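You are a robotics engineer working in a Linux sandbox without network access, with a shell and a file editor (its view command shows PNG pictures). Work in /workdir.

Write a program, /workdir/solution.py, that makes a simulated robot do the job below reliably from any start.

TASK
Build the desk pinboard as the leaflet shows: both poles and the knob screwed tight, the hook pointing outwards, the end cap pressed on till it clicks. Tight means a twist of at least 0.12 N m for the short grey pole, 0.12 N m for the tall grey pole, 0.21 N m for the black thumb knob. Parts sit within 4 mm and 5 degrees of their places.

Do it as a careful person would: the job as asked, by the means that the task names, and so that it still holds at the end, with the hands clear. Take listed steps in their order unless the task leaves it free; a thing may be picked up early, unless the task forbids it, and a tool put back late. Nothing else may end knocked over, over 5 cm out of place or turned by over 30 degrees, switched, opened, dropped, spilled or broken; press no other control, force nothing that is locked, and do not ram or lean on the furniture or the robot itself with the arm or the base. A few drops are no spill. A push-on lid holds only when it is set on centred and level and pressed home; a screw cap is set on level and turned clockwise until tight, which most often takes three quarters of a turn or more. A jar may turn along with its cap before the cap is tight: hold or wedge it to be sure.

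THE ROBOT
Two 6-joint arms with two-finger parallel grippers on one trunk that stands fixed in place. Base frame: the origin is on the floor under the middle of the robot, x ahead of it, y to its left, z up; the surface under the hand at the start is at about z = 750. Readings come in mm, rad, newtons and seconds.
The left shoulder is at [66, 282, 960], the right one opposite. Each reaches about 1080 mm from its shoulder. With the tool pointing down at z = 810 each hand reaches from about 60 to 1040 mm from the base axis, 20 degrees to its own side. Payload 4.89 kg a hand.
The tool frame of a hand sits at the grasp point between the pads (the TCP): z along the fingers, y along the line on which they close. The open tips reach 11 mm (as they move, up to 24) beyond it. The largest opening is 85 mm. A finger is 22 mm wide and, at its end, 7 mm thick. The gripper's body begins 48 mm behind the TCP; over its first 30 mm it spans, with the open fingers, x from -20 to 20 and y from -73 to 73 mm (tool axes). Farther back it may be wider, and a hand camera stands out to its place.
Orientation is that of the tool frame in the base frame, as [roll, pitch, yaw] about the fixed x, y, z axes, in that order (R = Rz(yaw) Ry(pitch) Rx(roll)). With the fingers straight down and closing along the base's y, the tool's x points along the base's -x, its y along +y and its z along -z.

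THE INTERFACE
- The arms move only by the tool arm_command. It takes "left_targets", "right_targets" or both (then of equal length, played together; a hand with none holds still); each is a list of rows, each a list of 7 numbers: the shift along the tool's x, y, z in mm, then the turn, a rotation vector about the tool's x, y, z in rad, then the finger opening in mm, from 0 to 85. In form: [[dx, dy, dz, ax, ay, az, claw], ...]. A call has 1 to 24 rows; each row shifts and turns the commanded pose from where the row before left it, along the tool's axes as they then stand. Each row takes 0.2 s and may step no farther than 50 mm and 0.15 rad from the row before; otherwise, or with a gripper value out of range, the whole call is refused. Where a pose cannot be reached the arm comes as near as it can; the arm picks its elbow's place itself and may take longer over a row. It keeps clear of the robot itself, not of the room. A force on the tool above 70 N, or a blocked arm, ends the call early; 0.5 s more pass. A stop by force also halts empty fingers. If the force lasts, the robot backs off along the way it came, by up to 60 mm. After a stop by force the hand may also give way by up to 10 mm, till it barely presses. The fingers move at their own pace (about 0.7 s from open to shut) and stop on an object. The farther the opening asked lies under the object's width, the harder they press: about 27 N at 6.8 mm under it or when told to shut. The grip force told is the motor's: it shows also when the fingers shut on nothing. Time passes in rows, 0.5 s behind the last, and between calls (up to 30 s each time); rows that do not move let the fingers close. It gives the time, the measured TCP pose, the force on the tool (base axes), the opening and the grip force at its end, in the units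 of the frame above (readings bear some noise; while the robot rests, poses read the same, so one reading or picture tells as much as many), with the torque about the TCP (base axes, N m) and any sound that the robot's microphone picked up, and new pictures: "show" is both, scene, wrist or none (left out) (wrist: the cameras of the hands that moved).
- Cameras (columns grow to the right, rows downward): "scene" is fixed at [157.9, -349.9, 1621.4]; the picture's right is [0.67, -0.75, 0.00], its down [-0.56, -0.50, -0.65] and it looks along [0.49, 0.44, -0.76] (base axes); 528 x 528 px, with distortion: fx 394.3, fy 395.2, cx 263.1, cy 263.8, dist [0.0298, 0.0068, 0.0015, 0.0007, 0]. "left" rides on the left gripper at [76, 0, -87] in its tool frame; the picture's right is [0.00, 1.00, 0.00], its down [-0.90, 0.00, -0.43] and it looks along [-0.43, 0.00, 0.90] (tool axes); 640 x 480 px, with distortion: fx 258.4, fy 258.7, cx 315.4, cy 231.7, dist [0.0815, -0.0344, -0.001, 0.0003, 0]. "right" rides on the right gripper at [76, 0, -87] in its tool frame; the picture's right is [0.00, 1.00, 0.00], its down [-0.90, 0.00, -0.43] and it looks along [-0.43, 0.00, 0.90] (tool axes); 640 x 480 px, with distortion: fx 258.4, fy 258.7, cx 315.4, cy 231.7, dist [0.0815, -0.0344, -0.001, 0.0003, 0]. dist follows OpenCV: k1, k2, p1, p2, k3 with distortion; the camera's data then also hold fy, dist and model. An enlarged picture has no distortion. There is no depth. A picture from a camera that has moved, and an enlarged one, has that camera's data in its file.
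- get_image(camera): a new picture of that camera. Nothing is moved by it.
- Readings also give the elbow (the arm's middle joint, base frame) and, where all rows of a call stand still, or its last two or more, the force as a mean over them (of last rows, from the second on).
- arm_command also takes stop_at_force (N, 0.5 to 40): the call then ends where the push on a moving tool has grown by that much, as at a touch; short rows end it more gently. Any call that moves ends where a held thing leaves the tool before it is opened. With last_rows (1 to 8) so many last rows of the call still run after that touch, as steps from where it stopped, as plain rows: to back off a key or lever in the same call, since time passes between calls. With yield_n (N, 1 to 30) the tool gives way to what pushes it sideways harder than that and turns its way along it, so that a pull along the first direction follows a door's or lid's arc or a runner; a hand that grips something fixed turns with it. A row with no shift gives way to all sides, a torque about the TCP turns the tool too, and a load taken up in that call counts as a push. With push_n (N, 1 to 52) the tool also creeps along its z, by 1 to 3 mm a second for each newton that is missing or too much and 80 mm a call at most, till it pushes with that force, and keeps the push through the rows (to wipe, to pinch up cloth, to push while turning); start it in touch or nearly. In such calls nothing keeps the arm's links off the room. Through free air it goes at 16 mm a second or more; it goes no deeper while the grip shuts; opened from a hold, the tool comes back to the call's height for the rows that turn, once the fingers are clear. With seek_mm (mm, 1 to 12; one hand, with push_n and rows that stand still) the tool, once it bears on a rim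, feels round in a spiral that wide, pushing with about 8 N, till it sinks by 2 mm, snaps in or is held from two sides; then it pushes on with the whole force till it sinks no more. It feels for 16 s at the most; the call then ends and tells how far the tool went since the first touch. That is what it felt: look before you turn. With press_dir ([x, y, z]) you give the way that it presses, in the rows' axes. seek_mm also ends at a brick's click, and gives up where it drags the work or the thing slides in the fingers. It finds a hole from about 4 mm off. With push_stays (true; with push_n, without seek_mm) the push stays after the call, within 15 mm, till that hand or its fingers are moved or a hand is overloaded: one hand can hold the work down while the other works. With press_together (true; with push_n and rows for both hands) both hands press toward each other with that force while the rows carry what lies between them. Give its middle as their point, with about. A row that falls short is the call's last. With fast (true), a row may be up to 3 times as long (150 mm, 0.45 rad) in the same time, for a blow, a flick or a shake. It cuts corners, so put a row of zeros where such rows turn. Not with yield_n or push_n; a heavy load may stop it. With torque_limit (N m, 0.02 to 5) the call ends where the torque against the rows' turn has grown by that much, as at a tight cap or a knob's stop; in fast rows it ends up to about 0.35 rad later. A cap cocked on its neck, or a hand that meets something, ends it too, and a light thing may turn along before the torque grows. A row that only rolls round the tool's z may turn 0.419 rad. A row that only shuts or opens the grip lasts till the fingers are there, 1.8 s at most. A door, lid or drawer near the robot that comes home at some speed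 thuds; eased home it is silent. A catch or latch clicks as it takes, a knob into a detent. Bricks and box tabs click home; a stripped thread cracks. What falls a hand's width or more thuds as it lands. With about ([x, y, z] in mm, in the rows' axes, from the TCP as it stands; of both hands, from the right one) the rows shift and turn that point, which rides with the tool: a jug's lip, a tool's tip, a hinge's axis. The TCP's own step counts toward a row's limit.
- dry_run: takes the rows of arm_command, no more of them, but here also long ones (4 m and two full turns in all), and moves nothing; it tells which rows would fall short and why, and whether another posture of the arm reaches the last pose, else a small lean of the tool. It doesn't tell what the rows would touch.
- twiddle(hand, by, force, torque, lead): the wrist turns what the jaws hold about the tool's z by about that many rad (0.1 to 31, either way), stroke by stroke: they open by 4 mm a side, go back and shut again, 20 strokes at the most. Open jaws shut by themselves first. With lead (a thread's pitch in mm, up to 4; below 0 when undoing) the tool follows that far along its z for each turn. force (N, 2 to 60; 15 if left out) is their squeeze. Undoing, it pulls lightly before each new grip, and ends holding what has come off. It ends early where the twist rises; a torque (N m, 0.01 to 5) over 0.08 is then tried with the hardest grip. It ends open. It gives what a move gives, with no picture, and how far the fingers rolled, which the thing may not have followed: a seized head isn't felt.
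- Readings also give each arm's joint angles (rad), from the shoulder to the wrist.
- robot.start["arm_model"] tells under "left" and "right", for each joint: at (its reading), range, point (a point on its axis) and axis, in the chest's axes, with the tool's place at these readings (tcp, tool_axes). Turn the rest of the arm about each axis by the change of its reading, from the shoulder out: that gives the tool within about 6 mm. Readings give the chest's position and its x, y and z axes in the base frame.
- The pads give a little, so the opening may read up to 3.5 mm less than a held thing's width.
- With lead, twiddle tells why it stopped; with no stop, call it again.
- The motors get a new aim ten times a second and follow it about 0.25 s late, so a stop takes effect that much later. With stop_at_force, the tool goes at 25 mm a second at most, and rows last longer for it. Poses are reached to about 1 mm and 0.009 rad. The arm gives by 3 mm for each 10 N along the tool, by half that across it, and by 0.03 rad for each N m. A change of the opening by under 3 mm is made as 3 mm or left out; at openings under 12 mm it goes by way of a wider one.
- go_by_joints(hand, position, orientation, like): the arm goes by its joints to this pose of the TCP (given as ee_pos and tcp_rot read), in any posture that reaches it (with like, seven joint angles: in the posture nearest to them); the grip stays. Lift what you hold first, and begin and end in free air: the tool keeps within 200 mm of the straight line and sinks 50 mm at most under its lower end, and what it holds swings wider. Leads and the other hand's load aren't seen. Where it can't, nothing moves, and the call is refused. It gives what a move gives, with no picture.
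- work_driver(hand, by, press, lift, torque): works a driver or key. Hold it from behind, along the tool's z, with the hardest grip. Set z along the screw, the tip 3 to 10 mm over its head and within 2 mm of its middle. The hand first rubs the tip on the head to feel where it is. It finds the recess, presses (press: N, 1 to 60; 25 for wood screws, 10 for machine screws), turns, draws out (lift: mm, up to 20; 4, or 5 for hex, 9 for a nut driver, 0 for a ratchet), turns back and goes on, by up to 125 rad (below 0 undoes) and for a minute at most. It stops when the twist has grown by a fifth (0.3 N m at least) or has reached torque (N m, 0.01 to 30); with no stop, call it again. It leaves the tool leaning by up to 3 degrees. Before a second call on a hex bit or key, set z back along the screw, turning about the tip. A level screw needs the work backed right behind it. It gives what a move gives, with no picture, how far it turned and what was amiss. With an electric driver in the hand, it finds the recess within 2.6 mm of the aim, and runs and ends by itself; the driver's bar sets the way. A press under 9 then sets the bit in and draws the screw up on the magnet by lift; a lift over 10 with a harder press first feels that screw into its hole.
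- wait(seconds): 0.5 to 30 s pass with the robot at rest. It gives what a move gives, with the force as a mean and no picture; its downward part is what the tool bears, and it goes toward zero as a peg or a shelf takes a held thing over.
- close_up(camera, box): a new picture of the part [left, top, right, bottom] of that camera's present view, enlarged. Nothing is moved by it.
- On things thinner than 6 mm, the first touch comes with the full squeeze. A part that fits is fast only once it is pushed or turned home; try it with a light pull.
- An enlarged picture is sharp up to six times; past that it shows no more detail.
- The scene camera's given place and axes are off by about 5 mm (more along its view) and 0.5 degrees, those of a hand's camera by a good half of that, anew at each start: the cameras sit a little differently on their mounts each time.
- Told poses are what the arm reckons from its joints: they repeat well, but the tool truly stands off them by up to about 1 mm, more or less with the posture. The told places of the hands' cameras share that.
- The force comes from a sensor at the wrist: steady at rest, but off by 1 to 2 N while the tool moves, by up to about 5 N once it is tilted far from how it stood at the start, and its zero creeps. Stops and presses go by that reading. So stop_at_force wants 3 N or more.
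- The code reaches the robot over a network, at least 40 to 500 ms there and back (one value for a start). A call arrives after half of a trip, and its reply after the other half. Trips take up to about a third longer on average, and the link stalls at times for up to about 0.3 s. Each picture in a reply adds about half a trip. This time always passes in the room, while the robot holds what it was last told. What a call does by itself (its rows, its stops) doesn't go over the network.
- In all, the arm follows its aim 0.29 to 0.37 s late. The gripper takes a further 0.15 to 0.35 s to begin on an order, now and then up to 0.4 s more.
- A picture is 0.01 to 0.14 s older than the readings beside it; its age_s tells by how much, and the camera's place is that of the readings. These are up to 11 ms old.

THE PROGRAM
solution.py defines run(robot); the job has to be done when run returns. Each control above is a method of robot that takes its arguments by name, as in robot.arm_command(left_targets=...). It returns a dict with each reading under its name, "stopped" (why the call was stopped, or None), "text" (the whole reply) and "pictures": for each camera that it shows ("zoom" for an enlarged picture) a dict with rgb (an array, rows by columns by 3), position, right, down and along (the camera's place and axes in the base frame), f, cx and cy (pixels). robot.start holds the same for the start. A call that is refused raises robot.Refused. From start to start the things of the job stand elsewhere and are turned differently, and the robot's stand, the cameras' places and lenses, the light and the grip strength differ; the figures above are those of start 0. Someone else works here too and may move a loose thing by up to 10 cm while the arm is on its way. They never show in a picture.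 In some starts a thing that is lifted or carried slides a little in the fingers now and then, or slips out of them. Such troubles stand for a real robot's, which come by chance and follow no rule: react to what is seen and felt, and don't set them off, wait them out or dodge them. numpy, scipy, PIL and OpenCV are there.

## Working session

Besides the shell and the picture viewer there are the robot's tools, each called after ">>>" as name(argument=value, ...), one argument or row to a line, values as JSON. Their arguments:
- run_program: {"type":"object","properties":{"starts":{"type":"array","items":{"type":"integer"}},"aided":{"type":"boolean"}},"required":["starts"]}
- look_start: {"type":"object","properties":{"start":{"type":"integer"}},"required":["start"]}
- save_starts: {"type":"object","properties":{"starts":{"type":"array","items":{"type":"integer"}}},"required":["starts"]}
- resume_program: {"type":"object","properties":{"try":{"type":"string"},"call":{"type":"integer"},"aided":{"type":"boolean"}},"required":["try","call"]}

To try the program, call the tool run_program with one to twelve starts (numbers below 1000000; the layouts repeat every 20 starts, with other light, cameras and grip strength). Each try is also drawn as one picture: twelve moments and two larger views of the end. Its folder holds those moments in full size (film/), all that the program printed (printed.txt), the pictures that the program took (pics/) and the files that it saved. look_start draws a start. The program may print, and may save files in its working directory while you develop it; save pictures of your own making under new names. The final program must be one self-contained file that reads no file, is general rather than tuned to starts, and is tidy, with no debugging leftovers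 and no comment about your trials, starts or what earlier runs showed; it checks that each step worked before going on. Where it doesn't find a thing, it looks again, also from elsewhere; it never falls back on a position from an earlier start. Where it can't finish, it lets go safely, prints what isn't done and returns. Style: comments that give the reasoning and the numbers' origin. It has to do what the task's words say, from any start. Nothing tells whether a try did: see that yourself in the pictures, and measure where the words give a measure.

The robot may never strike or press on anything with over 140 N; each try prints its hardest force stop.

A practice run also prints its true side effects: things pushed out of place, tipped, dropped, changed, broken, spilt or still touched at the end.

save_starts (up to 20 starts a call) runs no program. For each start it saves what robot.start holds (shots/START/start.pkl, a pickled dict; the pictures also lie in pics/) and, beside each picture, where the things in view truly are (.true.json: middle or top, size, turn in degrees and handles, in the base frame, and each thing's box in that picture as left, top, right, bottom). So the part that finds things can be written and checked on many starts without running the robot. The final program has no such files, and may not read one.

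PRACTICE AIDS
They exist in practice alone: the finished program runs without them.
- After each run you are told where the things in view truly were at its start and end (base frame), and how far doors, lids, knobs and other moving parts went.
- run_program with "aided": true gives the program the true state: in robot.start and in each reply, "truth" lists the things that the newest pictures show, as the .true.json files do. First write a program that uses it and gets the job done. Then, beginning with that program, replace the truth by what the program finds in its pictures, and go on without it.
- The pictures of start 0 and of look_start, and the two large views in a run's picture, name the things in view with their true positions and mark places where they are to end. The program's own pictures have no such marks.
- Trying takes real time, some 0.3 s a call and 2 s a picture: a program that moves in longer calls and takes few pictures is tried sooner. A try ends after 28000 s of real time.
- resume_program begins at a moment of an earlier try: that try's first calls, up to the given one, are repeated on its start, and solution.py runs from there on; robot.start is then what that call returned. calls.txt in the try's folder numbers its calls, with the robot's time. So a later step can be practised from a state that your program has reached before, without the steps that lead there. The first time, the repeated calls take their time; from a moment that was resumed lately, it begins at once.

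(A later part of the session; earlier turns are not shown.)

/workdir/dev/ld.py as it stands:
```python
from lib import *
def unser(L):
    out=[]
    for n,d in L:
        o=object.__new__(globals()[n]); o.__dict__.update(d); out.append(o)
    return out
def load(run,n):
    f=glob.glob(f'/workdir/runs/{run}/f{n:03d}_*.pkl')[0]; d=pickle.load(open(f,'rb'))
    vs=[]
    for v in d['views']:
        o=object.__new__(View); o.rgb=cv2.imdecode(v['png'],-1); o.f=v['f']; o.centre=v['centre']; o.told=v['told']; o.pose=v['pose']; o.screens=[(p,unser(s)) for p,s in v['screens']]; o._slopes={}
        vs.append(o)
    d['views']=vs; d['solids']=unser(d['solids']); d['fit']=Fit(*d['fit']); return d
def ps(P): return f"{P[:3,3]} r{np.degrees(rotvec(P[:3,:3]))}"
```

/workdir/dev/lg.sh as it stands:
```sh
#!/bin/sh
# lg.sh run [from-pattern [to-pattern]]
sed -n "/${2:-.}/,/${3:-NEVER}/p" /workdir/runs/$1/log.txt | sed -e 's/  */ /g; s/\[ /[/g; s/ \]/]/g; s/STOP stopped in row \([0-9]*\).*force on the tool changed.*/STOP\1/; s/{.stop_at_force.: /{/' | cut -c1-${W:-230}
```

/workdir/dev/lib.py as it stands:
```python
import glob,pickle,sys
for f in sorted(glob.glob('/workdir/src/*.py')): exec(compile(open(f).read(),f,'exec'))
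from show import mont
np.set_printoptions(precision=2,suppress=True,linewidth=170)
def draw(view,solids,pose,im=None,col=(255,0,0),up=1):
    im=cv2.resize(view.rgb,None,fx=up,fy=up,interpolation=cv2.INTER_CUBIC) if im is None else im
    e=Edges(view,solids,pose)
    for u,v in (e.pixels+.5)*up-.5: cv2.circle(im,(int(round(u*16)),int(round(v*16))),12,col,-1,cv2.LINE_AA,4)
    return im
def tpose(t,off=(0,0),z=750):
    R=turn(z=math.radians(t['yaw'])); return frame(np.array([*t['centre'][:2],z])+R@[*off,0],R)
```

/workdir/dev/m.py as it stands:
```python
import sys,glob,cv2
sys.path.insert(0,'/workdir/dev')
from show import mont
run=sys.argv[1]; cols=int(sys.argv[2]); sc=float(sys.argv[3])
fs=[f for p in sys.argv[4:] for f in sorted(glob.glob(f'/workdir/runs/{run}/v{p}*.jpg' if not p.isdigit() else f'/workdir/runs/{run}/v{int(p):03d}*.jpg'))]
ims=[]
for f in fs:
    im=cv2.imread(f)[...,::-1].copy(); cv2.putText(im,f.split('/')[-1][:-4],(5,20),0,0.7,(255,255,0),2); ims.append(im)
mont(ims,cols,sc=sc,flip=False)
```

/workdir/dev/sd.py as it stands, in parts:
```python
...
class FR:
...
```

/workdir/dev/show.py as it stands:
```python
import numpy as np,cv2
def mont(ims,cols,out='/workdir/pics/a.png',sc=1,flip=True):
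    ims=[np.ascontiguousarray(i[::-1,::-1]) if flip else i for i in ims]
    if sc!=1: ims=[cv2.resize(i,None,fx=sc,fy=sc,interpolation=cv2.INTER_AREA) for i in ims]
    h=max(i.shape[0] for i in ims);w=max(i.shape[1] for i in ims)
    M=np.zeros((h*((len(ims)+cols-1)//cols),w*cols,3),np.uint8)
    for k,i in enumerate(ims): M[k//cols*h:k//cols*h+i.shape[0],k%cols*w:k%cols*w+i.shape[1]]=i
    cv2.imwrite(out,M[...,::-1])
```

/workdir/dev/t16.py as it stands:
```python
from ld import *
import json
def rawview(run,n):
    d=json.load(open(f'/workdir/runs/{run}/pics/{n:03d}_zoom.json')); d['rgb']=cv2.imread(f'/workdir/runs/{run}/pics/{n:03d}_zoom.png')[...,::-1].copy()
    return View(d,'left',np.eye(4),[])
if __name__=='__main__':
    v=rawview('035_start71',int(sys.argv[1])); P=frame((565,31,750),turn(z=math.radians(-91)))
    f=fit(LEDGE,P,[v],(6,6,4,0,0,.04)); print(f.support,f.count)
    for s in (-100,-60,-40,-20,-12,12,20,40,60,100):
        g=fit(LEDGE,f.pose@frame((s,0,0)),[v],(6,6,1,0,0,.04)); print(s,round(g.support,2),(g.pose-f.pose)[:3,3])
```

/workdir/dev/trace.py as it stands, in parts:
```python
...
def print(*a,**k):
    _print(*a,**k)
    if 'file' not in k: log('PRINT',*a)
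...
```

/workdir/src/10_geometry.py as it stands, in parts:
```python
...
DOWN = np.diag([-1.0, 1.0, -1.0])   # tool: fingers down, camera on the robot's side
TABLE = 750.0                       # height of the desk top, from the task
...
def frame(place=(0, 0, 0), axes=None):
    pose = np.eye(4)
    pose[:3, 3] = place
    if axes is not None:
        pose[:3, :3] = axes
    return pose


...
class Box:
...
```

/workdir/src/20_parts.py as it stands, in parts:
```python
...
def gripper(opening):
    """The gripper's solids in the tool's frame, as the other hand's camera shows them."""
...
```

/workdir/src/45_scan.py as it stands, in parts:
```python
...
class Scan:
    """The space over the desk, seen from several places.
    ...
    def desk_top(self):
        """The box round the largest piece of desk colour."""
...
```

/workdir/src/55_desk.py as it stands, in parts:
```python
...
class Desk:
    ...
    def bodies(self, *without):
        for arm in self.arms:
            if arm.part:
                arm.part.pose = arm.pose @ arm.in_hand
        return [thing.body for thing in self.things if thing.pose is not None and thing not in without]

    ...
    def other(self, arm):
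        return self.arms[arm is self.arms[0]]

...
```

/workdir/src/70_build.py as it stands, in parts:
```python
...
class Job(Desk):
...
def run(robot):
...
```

>>> run_program(
  starts=[73,74,75,76,77,91],
)

```text
start 73: the program ran to its end; ended at 1996 s after 812 calls; force stops 0; side effects: none; picture: runs/036_start73/film.png
truly, at the start (base frame, mm): pinboard base middle [699.0, 68.0, 765.0], turned -89.0 degrees; pen ledge middle [576.0, 46.0, 760.0], turned -89.0 degrees; pink felt panel middle [860.0, 411.0, 816.0], turned -94.0 degrees; headset hook middle [723.0, 588.0, 761.0], turned -176.0 degrees; purple spacer middle [666.0, -357.0, 772.0], turned -180.0 degrees; small maple shelf middle [698.0, 368.0, 761.0], turned 77.0 degrees; teal pen cup middle [783.0, 503.0, 781.0], turned -134.0 degrees; short grey pole middle [618.0, -188.0, 828.0], turned -61.0 degrees; tall grey pole middle [649.0, -244.0, 857.0], turned -61.0 degrees; cream end cap middle [591.0, -333.0, 760.0], turned 90.0 degrees; black thumb knob middle [764.0, -156.0, 760.0], turned 0.0 degrees; pole block middle [633.0, -216.0, 768.0], turned -61.0 degrees; board wiper middle [610.0, -435.0, 760.0], turned 4.0 degrees; panel rest middle [860.0, 411.0, 764.0], turned -94.0 degrees
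truly, at the end (base frame, mm): pinboard base middle [700.0, 68.0, 765.0], turned -89.0 degrees; pen ledge middle [697.0, 68.0, 774.0], turned -89.0 degrees; pink felt panel middle [723.0, 68.0, 828.0], turned 91.0 degrees; headset hook middle [720.0, 227.0, 898.0], turned -91.0 degrees; purple spacer middle [724.0, -67.0, 910.0], turned -156.0 degrees; small maple shelf middle [725.0, -66.0, 944.0], turned 38.0 degrees; teal pen cup middle [681.0, 155.0, 799.0], turned 139.0 degrees; short grey pole middle [720.0, 203.0, 840.0], turned -32.0 degrees; tall grey pole middle [725.0, -67.0, 869.0], turned -56.0 degrees; cream end cap middle [720.0, 203.0, 914.0], turned 126.0 degrees; black thumb knob middle [725.0, -67.0, 966.0], turned -68.0 degrees
truly, parts that move: brown kit box lid flap turns from 90 (shut) to 0 (open) degrees: 0 at the start, 0 to 0 on the way, 0 at the end; brown kit box lid turns from 90 (shut) to 0 (open) degrees: 0 at the start, 0 to 0 on the way, 0 at the end; brown kit box left lid wing turns from 90 (shut) to 0 (open) degrees: 0 at the start, 0 to 0 on the way, 0 at the end
Setback: the cup does not sit at its place
The pinboard is built.

start 74: the program ran to its end; ended at 1878 s after 709 calls; force stops 0; side effects: none; picture: runs/036_start74/film.png
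truly, at the start (base frame, mm): pinboard base middle [650.0, 14.0, 765.0], turned -95.0 degrees; pen ledge middle [516.0, 41.0, 760.0], turned -95.0 degrees; pink felt panel middle [810.0, 328.0, 816.0], turned -85.0 degrees; headset hook middle [673.0, 331.0, 761.0], turned 68.0 degrees; purple spacer middle [478.0, -261.0, 772.0], turned -15.0 degrees; small maple shelf middle [540.0, 376.0, 761.0], turned 8.0 degrees; teal pen cup middle [571.0, 483.0, 781.0], turned 4.0 degrees; short grey pole middle [632.0, -249.0, 828.0], turned -76.0 degrees; tall grey pole middle [648.0, -311.0, 857.0], turned -76.0 degrees; cream end cap middle [661.0, -391.0, 760.0], turned -147.0 degrees; black thumb knob middle [530.0, -173.0, 760.0], turned 81.0 degrees; panel rest middle [810.0, 328.0, 764.0], turned -85.0 degrees; pole block middle [640.0, -280.0, 768.0], turned -76.0 degrees; pinboard leaflet middle [838.0, -79.0, 895.0], turned -92.0 degrees
truly, at the end (base frame, mm): pinboard base middle [651.0, 14.0, 765.0], turned -95.0 degrees; pen ledge middle [648.0, 13.0, 774.0], turned -95.0 degrees; pink felt panel middle [674.0, 12.0, 828.0], turned -95.0 degrees; headset hook middle [686.0, 170.0, 898.0], turned -93.0 degrees; purple spacer middle [663.0, -122.0, 910.0], turned -13.0 degrees; small maple shelf middle [663.0, -123.0, 944.0], turned -43.0 degrees; teal pen cup middle [641.0, 102.0, 799.0], turned -48.0 degrees; short grey pole middle [684.0, 147.0, 840.0], turned -23.0 degrees; tall grey pole middle [662.0, -123.0, 869.0], turned -64.0 degrees; cream end cap middle [684.0, 147.0, 914.0], turned -68.0 degrees; black thumb knob middle [662.0, -123.0, 966.0], turned 47.0 degrees
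truly, parts that move: brown kit box lid flap turns from 90 (shut) to 0 (open) degrees: 0 at the start, 0 to 0 on the way, 0 at the end; brown kit box lid turns from 90 (shut) to 0 (open) degrees: 0 at the start, 0 to 0 on the way, 0 at the end
The pinboard is built.

start 75: the program ran to its end; ended at 1832 s after 623 calls; force stops 0; side effects: none; picture: runs/036_start75/film.png
truly, at the start (base frame, mm): pinboard base middle [722.0, 104.0, 765.0], turned -82.0 degrees; pen ledge middle [583.0, 110.0, 760.0], turned -91.0 degrees; pink felt panel middle [807.0, 445.0, 816.0], turned -90.0 degrees; headset hook middle [709.0, 393.0, 761.0], turned 175.0 degrees; purple spacer middle [585.0, -264.0, 772.0], turned 86.0 degrees; small maple shelf middle [592.0, 363.0, 761.0], turned -92.0 degrees; teal pen cup middle [893.0, 414.0, 781.0], turned -43.0 degrees; short grey pole middle [737.0, -122.0, 828.0], turned -104.0 degrees; tall grey pole middle [721.0, -184.0, 857.0], turned -104.0 degrees; cream end cap middle [639.0, -303.0, 760.0], turned -31.0 degrees; black thumb knob middle [608.0, -214.0, 760.0], turned -19.0 degrees; pole block middle [729.0, -153.0, 768.0], turned -104.0 degrees; board wiper middle [610.0, -385.0, 760.0], turned 4.0 degrees; pinboard leaflet middle [897.0, -45.0, 895.0], turned -94.0 degrees; yellow card pack middle [750.0, -385.0, 760.0], turned -6.0 degrees
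truly, at the end (base frame, mm): pinboard base middle [722.0, 104.0, 765.0], turned -82.0 degrees; pen ledge middle [718.0, 104.0, 774.0], turned -82.0 degrees; pink felt panel middle [745.0, 108.0, 828.0], turned 98.0 degrees; headset hook middle [723.0, 264.0, 898.0], turned -83.0 degrees; purple spacer middle [764.0, -27.0, 910.0], turned 95.0 degrees; small maple shelf middle [764.0, -27.0, 944.0], turned -122.0 degrees; teal pen cup middle [692.0, 189.0, 799.0], turned -46.0 degrees; short grey pole middle [726.0, 241.0, 840.0], turned -55.0 degrees; tall grey pole middle [763.0, -27.0, 869.0], turned -109.0 degrees; cream end cap middle [726.0, 241.0, 914.0], turned 8.0 degrees; black thumb knob middle [763.0, -27.0, 966.0], turned -19.0 degrees
truly, parts that move: brown kit box lid turns from 90 (shut) to 0 (open) degrees: 0 at the start, 0 to 0 on the way, 0 at the end; brown kit box lid flap turns from 90 (shut) to 0 (open) degrees: 0 at the start, 0 to 0 on the way, 0 at the end; brown kit box left lid wing turns from 90 (shut) to 0 (open) degrees: 0 at the start, 0 to 0 on the way, 0 at the end
The pinboard is built.

start 76: the program ran to its end; ended at 43 s after 30 calls; force stops 0; side effects: none; picture: runs/036_start76/film.png
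truly, at the start (base frame, mm): pinboard base middle [757.0, 154.0, 765.0], turned -87.0 degrees; pen ledge middle [622.0, 141.0, 760.0], turned -95.0 degrees; pink felt panel middle [886.0, 455.0, 816.0], turned -89.0 degrees; headset hook middle [645.0, 622.0, 761.0], turned 22.0 degrees; purple spacer middle [599.0, -310.0, 772.0], turned 112.0 degrees; small maple shelf middle [688.0, 470.0, 761.0], turned -116.0 degrees; teal pen cup middle [784.0, 638.0, 781.0], turned -112.0 degrees; short grey pole middle [742.0, -132.0, 828.0], turned -119.0 degrees; tall grey pole middle [711.0, -188.0, 857.0], turned -119.0 degrees; cream end cap middle [709.0, -320.0, 760.0], turned -1.0 degrees; black thumb knob middle [690.0, -53.0, 760.0], turned -19.0 degrees; pole block middle [727.0, -160.0, 768.0], turned -119.0 degrees; pinboard leaflet middle [904.0, 44.0, 895.0], turned -89.0 degrees
truly, at the end (base frame, mm): pinboard base middle [757.0, 154.0, 765.0], turned -87.0 degrees; pen ledge middle [622.0, 141.0, 760.0], turned -95.0 degrees; pink felt panel middle [886.0, 455.0, 816.0], turned -89.0 degrees; headset hook middle [645.0, 622.0, 761.0], turned 22.0 degrees; purple spacer middle [599.0, -310.0, 772.0], turned 112.0 degrees; small maple shelf middle [688.0, 470.0, 761.0], turned -116.0 degrees; teal pen cup middle [784.0, 638.0, 781.0], turned -112.0 degrees; short grey pole middle [742.0, -132.0, 828.0], turned -119.0 degrees; tall grey pole middle [711.0, -188.0, 857.0], turned -119.0 degrees; cream end cap middle [709.0, -320.0, 760.0], turned -1.0 degrees; black thumb knob middle [690.0, -53.0, 760.0], turned -19.0 degrees
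Setback: the left arm did not get there: no way is clear
Setback: the left arm did not get there: no way is clear
Setback: the left arm did not get there: no way is clear
Setback: the left arm did not get there: no way is clear
Setback: the left arm did not get there: no way is clear
Setback: the left arm did not get there: no way is clear
Giving up, as it failed six times. Not done: ledge, short pole, tall pole, panel, spacer, hook, end cap, shelf, knob, cup

start 77: the program ran to its end; ended at 1838 s after 717 calls; force stops 0; side effects: none; picture: runs/036_start77/film.png
truly, at the start (base frame, mm): pinboard base middle [684.0, 8.0, 765.0], turned -91.0 degrees; pen ledge middle [546.0, 84.0, 760.0], turned 92.0 degrees; pink felt panel middle [761.0, 357.0, 816.0], turned -93.0 degrees; headset hook middle [848.0, 177.0, 761.0], turned -155.0 degrees; purple spacer middle [536.0, -200.0, 772.0], turned 167.0 degrees; small maple shelf middle [619.0, 322.0, 761.0], turned 10.0 degrees; teal pen cup middle [551.0, 432.0, 781.0], turned -15.0 degrees; short grey pole middle [704.0, -281.0, 828.0], turned -74.0 degrees; tall grey pole middle [722.0, -342.0, 857.0], turned -74.0 degrees; cream end cap middle [576.0, -112.0, 760.0], turned 107.0 degrees; black thumb knob middle [513.0, -317.0, 760.0], turned -147.0 degrees; panel rest middle [761.0, 357.0, 764.0], turned -93.0 degrees; pole block middle [713.0, -311.0, 768.0], turned -74.0 degrees; pinboard leaflet middle [855.0, -88.0, 895.0], turned -92.0 degrees; board wiper middle [560.0, -485.0, 760.0], turned 4.0 degrees
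truly, at the end (base frame, mm): pinboard base middle [684.0, 8.0, 765.0], turned -91.0 degrees; pen ledge middle [682.0, 8.0, 774.0], turned -91.0 degrees; pink felt panel middle [708.0, 7.0, 828.0], turned 89.0 degrees; headset hook middle [710.0, 165.0, 898.0], turned -92.0 degrees; purple spacer middle [706.0, -128.0, 910.0], turned 163.0 degrees; small maple shelf middle [705.0, -128.0, 944.0], turned -17.0 degrees; teal pen cup middle [669.0, 97.0, 799.0], turned -57.0 degrees; short grey pole middle [710.0, 142.0, 840.0], turned -16.0 degrees; tall grey pole middle [705.0, -128.0, 869.0], turned -68.0 degrees; cream end cap middle [710.0, 142.0, 914.0], turned 126.0 degrees; black thumb knob middle [705.0, -128.0, 966.0], turned -164.0 degrees
truly, parts that move: brown kit box lid flap turns from 90 (shut) to 0 (open) degrees: 0 at the start, 0 to 0 on the way, 0 at the end; brown kit box left lid wing turns from 90 (shut) to 0 (open) degrees: 0 at the start, 0 to 0 on the way, 0 at the end
The pinboard is built.

start 91: the program ran to its end; ended at 1365 s after 550 calls; force stops 0; side effects: none; picture: runs/036_start91/film.png
truly, at the start (base frame, mm): pinboard base middle [682.0, -31.0, 765.0], turned 85.0 degrees; pen ledge middle [539.0, 31.0, 760.0], turned -91.0 degrees; pink felt panel middle [663.0, 297.0, 816.0], turned -76.0 degrees; headset hook middle [868.0, 200.0, 761.0], turned 93.0 degrees; purple spacer middle [488.0, -275.0, 772.0], turned -99.0 degrees; small maple shelf middle [522.0, 415.0, 761.0], turned -24.0 degrees; teal pen cup middle [774.0, 501.0, 781.0], turned 26.0 degrees; short grey pole middle [688.0, -263.0, 828.0], turned -80.0 degrees; tall grey pole middle [699.0, -326.0, 857.0], turned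 -80.0 degrees; cream end cap middle [575.0, -327.0, 760.0], turned -76.0 degrees; black thumb knob middle [557.0, -175.0, 760.0], turned -45.0 degrees; pinboard leaflet middle [835.0, -135.0, 895.0], turned -88.0 degrees; pole block middle [694.0, -294.0, 768.0], turned -80.0 degrees; panel rest middle [663.0, 297.0, 764.0], turned -76.0 degrees; board wiper middle [560.0, -485.0, 760.0], turned 4.0 degrees; yellow card pack middle [700.0, -485.0, 760.0], turned -6.0 degrees
truly, at the end (base frame, mm): pinboard base middle [682.0, -31.0, 765.0], turned 85.0 degrees; pen ledge middle [685.0, -31.0, 774.0], turned 85.0 degrees; pink felt panel middle [669.0, 171.0, 828.0], turned -123.0 degrees; headset hook middle [868.0, 200.0, 761.0], turned 93.0 degrees; purple spacer middle [488.0, -275.0, 772.0], turned -99.0 degrees; small maple shelf middle [522.0, 415.0, 761.0], turned -24.0 degrees; teal pen cup middle [771.0, 327.0, 781.0], turned 56.0 degrees; short grey pole middle [646.0, -163.0, 840.0], turned -35.0 degrees; tall grey pole middle [671.0, 106.0, 869.0], turned -57.0 degrees; cream end cap middle [575.0, -327.0, 760.0], turned -76.0 degrees; black thumb knob middle [557.0, -175.0, 760.0], turned -45.0 degrees
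truly, parts that move: brown kit box lid flap turns from 90 (shut) to 0 (open) degrees: 0 at the start, 0 to 0 on the way, 0 at the end
Setback: a ring of the panel does not go over its pole
Setback: the panel has slipped out of its grip
Setback: the fingers met something on their way to the panel
Setback: the fingers met something on their way to the panel
Setback: the fingers met something on their way to the panel
Setback: the fingers met something on their way to the panel
Giving up, as it failed six times. Not done: panel, spacer, hook, end cap, shelf, knob, cup
```

```bash
cd /workdir
W=220 sh dev/lg.sh 036_start76 | head; echo; W=220 sh dev/lg.sh 036_start91 "===== panel" | grep -v "^ w \|exact_board" | head -100
```

```text
desk [548. -1014. 750.] [1028. 266. 750.]
PRINT Setback: the left arm did not get there: no way is clear
PRINT Setback: the left arm did not get there: no way is clear
PRINT Setback: the left arm did not get there: no way is clear
PRINT Setback: the left arm did not get there: no way is clear
PRINT Setback: the left arm did not get there: no way is clear
PRINT Setback: the left arm did not get there: no way is clear
PRINT Giving up, as it failed six times. Not done: ledge, short pole, tall pole, panel, spacer, hook, end cap, shelf, knob, cup
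FINISH t42 cpu4

===== panel t762
 choose panel: left w12 grip [-32. 0. 114.] lean 10 roll 1.23 at [663. 296. 756.] (1.9s)
 fit v96 panel_loose_part sup 0.72 n42 shift [0. 0.1 0.1] r[-0.1 0.2 0.]
 [shut] t775 p[671.3 265.4 869.6] F[0.5 0.4 1.2] T[0.09 0.11 0.] w8.6 
 lookouts right [-197. -342. 223.] [-342. -197. 223.] (0.6s)
 fit v97 panel_rough_board sup 0.80 n717 shift [-0.9 0.9 0.5] r[-0.2 -0. -0.2]
 fit v99 panel_rough_board sup 0.76 n820 shift [-0.9 1.5 0.1] r[-0.1 0.2 0.]
 guesses 0.13/-368/z-3 0.18/-344/z-27 0.19/-299/z-44 0.88/876/z-17 0.88/877/z-17 0.88/876/z-17
 fit v101 panel_sight_part sup 0.88 n1839 shift [9.2 0. 0.8] r[0.1 -8.8 -0.7]
 SIGHT panel [-37. -0.7 196.7] r[-0.4 21.7 0.7]
 fit v105 panel_rough_board sup 0.76 n736 shift [-1.3 1.4 0.2] r[-0.1 0.1 0.1]
 fit v107 panel_rough_board sup 0.88 n548 shift [-1. 0.7 -0.] r[-0.2 -0.1 -0.1]
 guesses 0.90/710/z1 0.90/714/z1 0.45/67/z-7
 fit v109 panel_sight_part sup 0.90 n1420 shift [6.6 0.3 -13.6] r[-0.6 -0.2 0.7]
 SIGHT panel [-13.5 -2.7 207.] r[-0.8 7. -0.9]
 fit v113 panel_rough_board sup 0.85 n589 shift [-1.3 0.6 0.6] r[-0.2 -0. -0.1]
 fit v115 panel_rough_board sup 0.74 n757 shift [-1.6 1.1 0.5] r[-0.2 0.1 -0.]
 guesses 0.89/694/z0 0.89/697/z0 0.62/312/z-2
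 fit v117 panel_sight_part sup 0.89 n1421 shift [5.6 -0.7 -13.2] r[-0.4 -0.1 0.1]
 SIGHT panel [-13.5 -2.3 206.5] r[-1.1 6.5 -1.2]
 fit v121 panel_rough_board sup 0.73 n800 shift [-1.5 1.1 0.6] r[-0.2 0.1 -0.]
 fit v123 panel_rough_board sup 0.85 n615 shift [-1.2 0.5 0.7] r[-0.2 -0. -0.2]
 guesses 0.73/471/z-0 0.72/451/z-0 0.71/434/z-1
 fit v125 panel_sight_part sup 0.73 n1420 shift [0.7 0. 0.5] r[-0.5 0.1 -0.4]
 SIGHT panel [-12.1 -4.6 206.9] r[-2. 6.3 -1.2]
 [left n9 {6} miss10.8] t825 p[650.9 -54.3 1092.6] F[1.9 0.6 -3.5] T[-0.12 -0.41 -0.48] w9.4 rel [8.7 -3.2 200.] r[-3.4 4.5 -3.] STOP6
 fit v129 panel_rough_board sup 0.79 n68 shift [-1.3 1. 1.2] r[-0. 0. -0.]
 fit v130 panel_rings_part sup 0.57 n106 shift [-0. -0.3 1.3] r[0. -0.1 0.2]
 RINGS h175 shift[0. 0.] [-0.01 -0.26 1.26] [-0.01 -1.41 0.75] 0.57 w13.0
 fit v131 panel_rough_board sup 0.87 n519 shift [-1. 1.9 1.] r[-0. -0.1 -0.3]
 fit v132 panel_rings_part sup 0.31 n116 shift [0.2 0.1 2.9] r[0. 0.5 1.9]
 RINGS h149 shift[0. 0.] [0.15 0.14 2.86] [0.32 -8.94 5.43] 0.31 w13.3
 fit v133 panel_rough_board sup 0.87 n676 shift [-1. 1.5 0.8] r[-0. -0.1 -0.1]
 fit v134 panel_rings_part sup 0.46 n98 shift [-0.2 -0.1 -3.7] r[0. 2.3 -0.1]
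 RINGS h132 shift[0. 0.] [-0.19 -0.12 -3.71] [0.03 0.22 7.19] 0.46 w13.3
 fit v135 panel_rough_board sup 0.87 n527 shift [-1. 1.9 1.] r[-0. -0.1 -0.2]
 fit v136 panel_rings_part sup 0.24 n146 shift [0. -0. -2.8] r[0. -0.6 5.2]
 RINGS h149 shift[0. 0.] [0.05 -0.04 -2.84] [1.19 -24.66 -5.73] 0.24 w12.2
 fit v137 panel_rough_board sup 0.84 n677 shift [-0.8 1.7 1.] r[0. -0.1 -0.1]
 fit v138 panel_rings_part sup 0.25 n140 shift [0.1 0.4 -9.7] r[-0. -2.2 -0.2]
 RINGS h132 shift[0. 0.] [0.06 0.44 -9.72] [0.26 1.52 -20.1] 0.25 w12.2
 fit v139 panel_rough_board sup 0.87 n540 shift [-0.9 1.9 1.1] r[-0. -0.2 -0.3]
 fit v140 panel_rings_part sup 0.07 n112 shift [0.1 0.1 -0.8] r[-0.1 -0.4 2.5]
 RINGS h149 shift[0. 0.] [0.08 0.1 -0.79] [0.35 -11.85 -2.49] 0.07 w13.0
 fit v141 panel_rough_board sup 0.85 n678 shift [-0.8 1.9 0.9] r[-0. -0.2 -0.1]
 fit v142 panel_rings_part sup 0.16 n146 shift [0.1 0.1 -8.] r[-0.1 -3.9 -0.1]
 RINGS h132 shift[0. 0.] [0.06 0.14 -7.97] [0.68 0.38 -26.23] 0.16 w13.0
 fit v143 panel_rough_board sup 0.85 n540 shift [-0.9 2. 1.1] r[-0.1 -0.2 -0.3]
 fit v144 panel_rings_part sup 0.09 n112 shift [0. 0. -0.5] r[-0.1 -0.3 2.5]
 RINGS h149 shift[0. 0.] [0.01 0.03 -0.47] [0.28 -11.91 -2.07] 0.09 w13.0
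 fit v145 panel_rough_board sup 0.85 n682 shift [-1. 1.7 0.8] r[-0. -0.2 -0.]
 fit v146 panel_rings_part sup 0.16 n145 shift [0.2 0.1 -9.6] r[-0. -2.8 0.1]
 RINGS h132 shift[0. 0.] [0.17 0.13 -9.6] [0.5 -0.15 -22.91] 0.16 w13.0
 fit v147 panel_rough_board sup 0.85 n537 shift [-0.9 2.3 0.7] r[-0.1 -0.2 -0.3]
 fit v148 panel_rings_part sup 0.08 n113 shift [0.1 0.1 -0.4] r[-0.1 -0.2 3.]
 RINGS h149 shift[0. 0.] [0.11 0.12 -0.43] [0.5 -14.2 -1.54] 0.08 w13.0
 fit v149 panel_rough_board sup 0.85 n681 shift [-1. 1.7 1.] r[-0. -0.1 -0.1]
 fit v150 panel_rings_part sup 0.21 n147 shift [0.2 0.1 -8.5] r[-0.1 -3.4 0.1]
 RINGS h132 shift[0. 0.] [0.17 0.06 -8.49] [0.64 -0.25 -24.44] 0.21 w13.0
 [left n3 {} miss3.6] t908 p[649.8 -54.5 1096.6] F[0.7 2.2 3.1] T[0.13 -0.27 -0.15] w10.1 
 [shut] t908 p[649.8 -54.5 1096.6] F[0.7 2.2 3.1] T[0.13 -0.27 -0.15] w10.1 
PRINT Setback: a ring of the panel does not go over its pole
 [left n22 {} miss231.6] t918 p[514.3 172.7 1159.6] F[-0.5 -0.9 0.1] T[0.15 -0.03 0.] w0.0 rel [168.5 134.8 266.8] r[-14.3 31. 21.6] STOP stopped in row 12 (left hand): the held thing left the tool; the commanded pose is
PRINT Setback: the panel has slipped out of its grip
SURVEY v151 8s missing: ['panel'] 
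 lookouts left [-161. 161. 132.] [-114. -198. 132.] (0.7s)
 fit v160 panel_make_out_part sup 0.42 n334 shift [0.1 -0.7 0.1] r[1.1 0. 0.1]
 MADE panel lead [670. 170. 811.] t1 -> [681. 174. 822.] t14 sup 0.42 ev 7 rival 12 mouth sunk False (2s)
 lookouts left [-220. 59. 132.] [135. 135. 184.] (0.7s)
 fit v162 panel_make_out_part sup 0.38 n436 shift [0.1 0.1 0.] r[-0. -0. 0.]
 MADE panel lead [672. 189. 814.] t175 -> [661. 185. 818.] t165 sup 0.38 ev -9 rival -28 mouth sunk False (2s)
 lookouts left [-161. 161. 132.] [-114. -198. 132.] (0.7s)
 fit v164 panel_make_out_part sup 0.27 n414 shift [-0.1 -0.1 0.2] r[0.2 0.1 0.2]
 MADE panel lead [664. 150. 875.] t7 -> [679. 155. 870.] t167 sup 0.27 ev -54 rival -64 mouth sunk False (2s)
 lookouts left [-59. -220. 132.] [-198. 114. 132.] (0.6s)
 fit v166 panel_make_out_part sup 0.27 n421 shift [0.1 0.4 0.1] r[0.3 -0. 0.1]
 MADE panel lead [696. 232. 900.] t176 -> [719. 231. 909.] t166 sup 0.27 ev -55 rival -82 mouth sunk False (2s)
 lookouts left [-161. 161. 132.] [-114. -198. 132.] (0.6s)
 fit v168 panel_make_out_part sup 0.25 n481 shift [0.1 -0. 0.] r[-0. -0. -0.]
 MADE panel lead [648. 132. 842.] t2 -> [650. 146. 840.] t177 sup 0.25 ev -73 rival -75 mouth sunk False (2s)
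 lookouts right [-59. -220. 132.] [-198. 114. 132.] (0.7s)
 fit v170 panel_make_out_part sup 0.35 n307 shift [-1.9 -0.4 -0.8] r[-0.2 -0.3 0.1]
 MADE panel lead [658. -29. 828.] t0 -> [653. -49. 812.] t2 sup 0.35 ev -15 rival -25 mouth sunk True (2s)
EXAMINED panel False None astray True
SURVEY v172 15s missing: ['panel'] 
 lookouts left [-161. 161. 132.] [-114. -198. 132.] (0.9s)
 fit v190 panel_make_out_part sup 0.44 n345 shift [-0.9 -1.6 0.6] r[0.2 -0.1 0.1]
 MADE panel lead [671. 170. 813.] t5 -> [681. 174. 823.] t15 sup 0.44 ev 12 rival 10 mouth sunk False (2s)
 lookouts left [-220. 59. 132.] [135. 135. 184.] (0.8s)
 fit v192 panel_make_out_part sup 0.83 n458 shift [-0.7 0.4 0.5] r[0.4 -0.4 0.5]
 MADE panel lead [672. 189. 813.] t164 -> [670. 171. 830.] t22 sup 0.83 ev 198 rival 194 mouth sunk False (2s)
EXAMINED panel True [656.1 188.7 774.1] r[22.8 3.7 60.1] astray True
===== panel t1118
 choose panel: left w12 grip [-32. 0. 114.] lean 10 roll 1.85 at [656. 189. 774.] (1.3s)
 fit v194 panel_loose_part sup 0.85 n276 shift [-0.4 -0.1 -0.3] r[0.2 0.1 -0.2]
 [left n10 {6} miss32.6] t1126 p[699.4 181.6 916.] F[0.6 0. 1.4] T[-0.01 -0.01 -0.01] w24.5 STOP5
PRINT Setback: the fingers met something on their way to the panel
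SURVEY v195 6s missing: ['panel'] 
 lookouts left [-161. 161. 132.] [-114. -198. 132.] (0.8s)
 fit v204 panel_make_out_part sup 0.82 n478 shift [0. 0. -0.] r[-0. 0. -0.]
```

```bash
cd /workdir && W=220 sh dev/lg.sh 036_start73 "===== cup" | grep -v "exact_board" | head -60
```

```text
===== cup t1616
 choose cup: left w40 grip [-1. 0. 58.] lean 10 roll -1.29 at [782. 502. 750.] (2.2s)
 [left n20 {} miss4.3] t1625 p[779.3 499.9 859.7] F[1.4 1.1 0.] T[-0.16 0.21 0.04] w62.5 
 fit v234 cup_loose_part sup 0.95 n463 shift [0.4 1.2 0.7] r[0. 0. -0.]
 [shut] t1632 p[782.6 501.5 808.9] F[0.8 0.6 0.1] T[-0.06 0.18 0.04] w40.0 
 lookouts right [0. -395. 223.] [-258. -149. 170.] (0.7s)
 fit v235 cup_rough_board sup 0.88 n1905 shift [-0.2 -1.2 -0.4] r[-0. -0. -0.]
 fit v237 cup_rough_board sup 0.82 n1920 shift [-0.1 -1. -0.7] r[0. -0. 0.1]
 guesses 0.65/100/z-1 0.67/111/z-0 0.31/-53/z-29
 fit v239 cup_sight_part sup 0.67 n407 shift [-0.8 0.8 -13.8] r[0.6 1.8 0.]
 SIGHT cup [0.3 -3.9 35.6] r[-2.4 1.5 90.1]
 fit v243 cup_rough_board sup 0.82 n1918 shift [-0.1 -1.1 -0.6] r[0. -0. 0.1]
 fit v245 cup_rough_board sup 0.85 n1892 shift [-0.3 -1.5 -0.3] r[-0. -0. -0.]
 guesses 0.74/129/z-1 0.72/119/z-1 0.38/-12/z-28
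 fit v247 cup_sight_part sup 0.74 n376 shift [-1.2 1. 1.] r[-0.1 -0.7 0.]
 SIGHT cup [-1.1 2.3 34.8] r[0.9 -0.8 89.7]
 w [-0.39 0.18 34.55] F[1.6 0.6 -0.6] T[-0.07 0.23 0.01]
 w [-0.6 -0.12 8.25] F[0.9 0.6 -1.] T[-0.06 0.11 0.01]
 w [-0.6 -0.12 7.05] F[1.3 0. -0.5] T[0.01 0.17 0.05]
 w [-0.29 0.38 5.15] F[0.9 -0.2 -0.5] T[0.02 0.12 0.02]
 [left n4 {6} miss6.8] t1674 p[677.5 154.8 832.1] F[0.6 0.2 -0.9] T[-0.02 0.05 -0.01] w40.0 rel [-0.1 0.4 4.9] r[0.9 -0.8 89.7] STOP3
 w [-0.09 0.47 6.85] F[0.4 0.5 -1.1] T[-0.07 0.05 0.01]
 [left n3 {6} miss6.8] t1680 p[677.5 154.7 832.] F[1.1 -0.1 -0.4] T[-0.01 0.2 0.01] w40.0 rel [-0.2 0.7 4.8] r[1.3 -0.9 89.7] STOP3
 w [-0.12 0.56 6.77] F[1.1 0.5 -1.2] T[-0.05 0.14 0.]
 [left n3 {6} miss6.7] t1687 p[677.4 154.5 831.9] F[1.4 -0.4 -0.7] T[0.07 0.15 0.02] w40.0 rel [-0.2 0.8 4.7] r[1.7 -0.9 89.7] STOP3
 w [-0.05 0.8 6.59] F[1.5 -0.3 -1.2] T[0.05 0.17 0.05]
 [left n3 {6} miss6.7] t1693 p[677. 154.2 832.] F[0.7 0.1 -0.3] T[-0.01 0.06 0.03] w40.0 rel [-0.1 0.6 4.8] r[2. -0.9 89.7] STOP3
 w [-0.22 0.88 6.5] F[1.5 0.2 -1.1] T[-0.02 0.2 0.02]
 [left n3 {6} miss6.3] t1699 p[676.8 153.9 831.5] F[1.2 0.3 -0.4] T[-0.04 0.13 0.02] w40.0 rel [-0.1 0.6 4.3] r[2.3 -0.8 89.6] STOP3
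 w [-0.12 0.45 6.42] F[1.3 0.8 -1.5] T[-0.08 0.16 -0.02]
 [left n3 {6} miss6.3] t1706 p[676.7 153.8 831.5] F[0.6 0. -0.2] T[0. 0.12 0.01] w40.0 rel [-0.4 0.7 4.4] r[2.8 -0.7 89.8] STOP3
 w [-0.47 0.48 6.15] F[1.1 0.5 -0.7] T[-0.05 0.14 0.]
 [left n3 {6} miss6.0] t1712 p[676.5 153.5 831.2] F[0.7 0.3 -0.6] T[-0.06 0.1 0.02] w40.0 rel [-0.2 0.8 4.1] r[3.1 -0.8 89.7] STOP3
 w [-0.04 0.67 5.78] F[1.5 0. -1.7] T[0.01 0.18 0.04]
 [left n3 {6} miss6.2] t1718 p[675.9 153.3 831.4] F[0.7 0.3 -1.5] T[-0.06 0.18 0.03] w40.0 rel [-0.1 0.4 4.3] r[3.2 -1. 89.7] STOP3
 w [-0.15 0.67 6.2] F[1.3 0.4 -1.3] T[-0.03 0.17 0.01]
 [left n3 {6} miss6.2] t1725 p[676. 153. 831.3] F[1.3 0.4 -0.7] T[-0.05 0.15 0.01] w40.0 rel [0.3 0.6 4.2] r[3.3 -1. 89.7] STOP3
 w [0.05 0.77 6.] F[1.1 0.5 -1.4] T[-0.06 0.14 0.01]
 [left n3 {6} miss5.8] t1731 p[675.4 153. 830.9] F[1.4 0. 0.2] T[-0.02 0.12 0.04] w40.0 rel [0.2 0.4 3.8] r[3.7 -1.4 89.7] STOP3
 w [0.35 0.52 5.52] F[0.9 0.2 -1.] T[-0.04 0.1 0.02]
 [left n3 {6} miss5.6] t1738 p[675.5 153.1 830.7] F[1. 0.2 -0.5] T[0. 0.09 0.02] w40.0 rel [0.1 0.5 3.6] r[3.7 -1.4 89.7] STOP3
 w [0.15 0.42 5.62] F[1.1 0.1 -1.1] T[0. 0.14 0.02]
 [left n3 {6} miss5.6] t1744 p[675.1 153. 830.7] F[1.2 0.9 -0.1] T[-0.13 0.19 -0.01] w40.0 rel [0.2 0.4 3.6] r[3.9 -1.6 89.9] STOP3
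 w [0.13 0.23 5.45] F[1.5 0.3 -1.6] T[-0.02 0.17 0.01]
 [left n3 {6} miss5.6] t1750 p[674.8 153.3 830.6] F[1. 0.2 -0.7] T[-0.03 0.1 0.03] w40.0 rel [-0.1 0.1 3.5] r[3.9 -1.6 89.9] STOP3
 w [0.13 0.33 5.25] F[1.5 0.1 -1.2] T[-0.01 0.18 0.03]
 [left n3 {6} miss5.2] t1757 p[674.8 153. 830.2] F[1.2 0.4 -1.1] T[-0.06 0.11 0.03] w40.0 rel [0.2 0.4 3.2] r[4.1 -1.9 89.9] STOP3
 w [0.13 0.22 5.07] F[2. 0. -1.2] T[0.02 0.27 0.03]
 [left n3 {6} miss2.8] t1762 p[674.6 153. 830.2] F[1.1 -0.2 -0.5] T[0.01 0.12 0.04] w40.0 rel [0.2 0.2 3.2] r[4.1 -1.9 89.9] STOP3
 [left n4 {20} miss4.4] t1768 p[672.4 151.9 875.6] F[1.1 0.2 -1.6] T[-0.02 0.09 0.01] w51.4 
 [left n4 {20} miss5.7] t1770 p[671.2 151.3 890.1] F[1.1 -0.1 -1.5] T[0.04 0.12 0.02] w51.4 
 [left n4 {20} miss6.6] t1772 p[670.2 151.6 905.2] F[1.5 0.3 -1.2] T[-0.02 0.18 0.01] w51.4 
 [left n4 {20} miss6.9] t1773 p[670.1 151. 920.2] F[1.2 -0.1 -2.] T[0.02 0.11 0.01] w51.4 
 [left n4 {20} miss8.6] t1775 p[668.6 150.2 935.4] F[1.6 0.6 -1.7] T[-0.05 0.16 0.04] w51.4 
 lookouts left [-114. 198. 132.] [-161. -161. 132.] (0.8s)
 fit v251 cup_rough_board sup 0.73 n1897 shift [1.7 -3.3 -0.] r[0. -0.1 0.3]
 fit v253 cup_rough_board sup 0.83 n1357 shift [0.9 -2.9 0.2] r[-0.2 0. 0.4]
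 fit v255 cup_sight_part sup 0.86 n1103 shift [1.3 0.9 3.2] r[2.2 -8.7 -0.]
 INSPECT cup [-0.8 1.3 3.2] r[8.7 2. 0.]
 lookouts right [-149. -258. 170.] [-161. 161. 132.] (0.7s)
```

```bash
cd /workdir && python dev/m.py 036_start73 4 0.6 239 240 241 242 247 248 249 250 && cp pics/a.png pics/b.png && python dev/m.py 036_start91 4 0.6 96 101 102 103 104 109 110 111 112 125 127 130
```

```text
(no output)
```

View /workdir/pics/b.png

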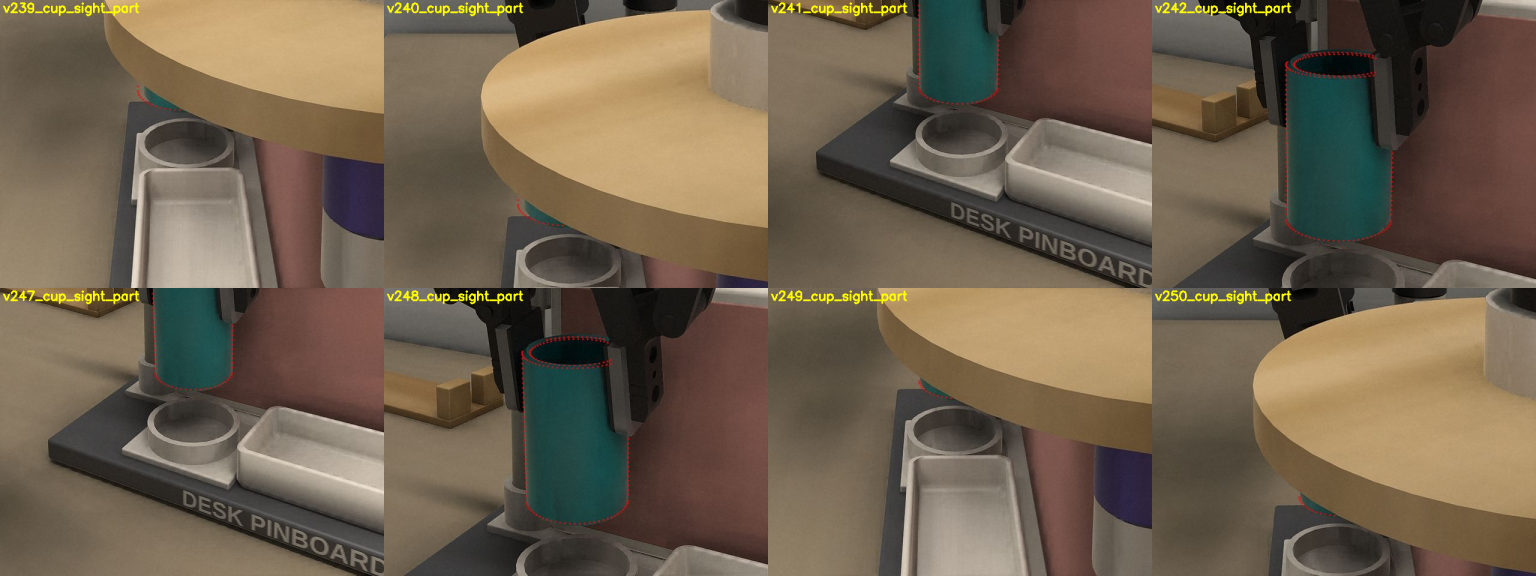

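View /workdir/pics/a.png

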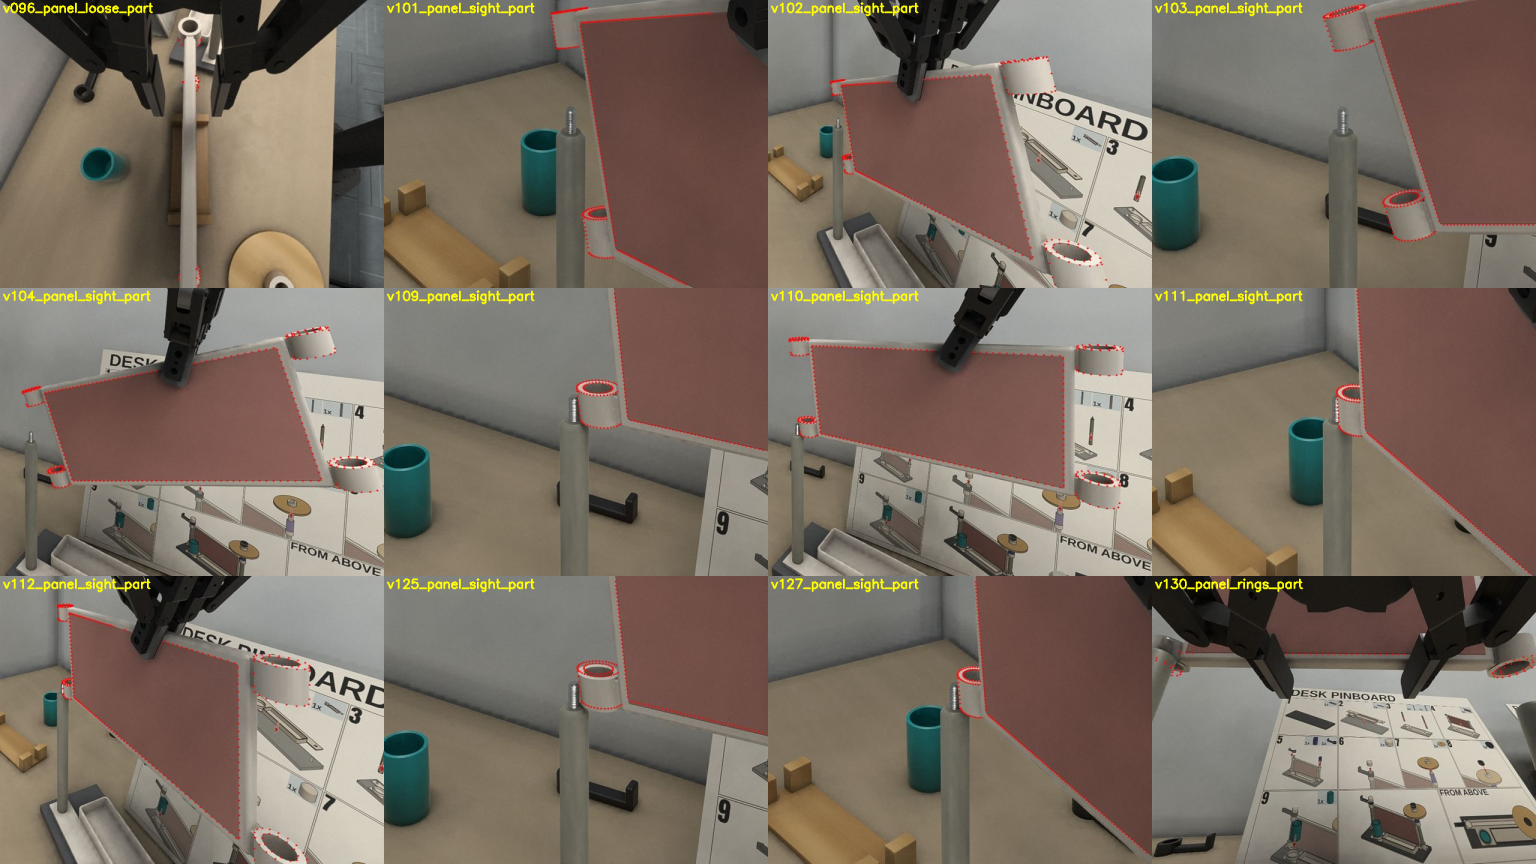

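```bash
cd /workdir && ls runs/036_start76/pics | head; cat > dev/t17.py <<'E'
from t16 import *
from sd import FR
def first(run):
    n=int(run.split('start')[1]); job=Job(FR(n)); V=[]
    fs=sorted(glob.glob(f'/workdir/runs/{run}/pics/*_zoom.json'))[:2]
    for f,arm in zip(fs,job.arms):
        v=rawview(run,int(f.split('/')[-1][:3])); v.hand=arm.hand; o=job.other(arm)
        v.screens=[(frame((540,240*arm.side,1220),DOWN),gripper(85))]+o.bodies(frame((540,240*o.side,1220),DOWN)); V.append(v)
    return V,Scan(V,Box((300,1200),(-950,950),(TABLE,TABLE)),{},Box((600,850),(-600,550),(TABLE,TABLE)))
if __name__=='__main__':
    V,S=first(sys.argv[1]); t=S.desk_top(); print(t.low,t.high)
    b=cv2.resize(np.uint8(255*S.bare)[::-1,::-1],None,fx=2.6,fy=2.6)
    top=np.hstack([v.rgb[::-1,::-1,::-1] for v in V]); im=np.zeros((480+b.shape[0],1280,3),np.uint8); im[:480]=top; im[480:,:b.shape[1]]=b[...,None]
    cv2.imwrite('/workdir/pics/a.png',im)
E
cd dev; python t17.py 036_start76
```

```text
000_left.json
000_left.png
000_right.json
000_right.png
000_scene.json
000_scene.png
006_zoom.json
006_zoom.png
007_zoom.json
007_zoom.png
[ 548. -914.  750.] [1028.  266.  750.]
```

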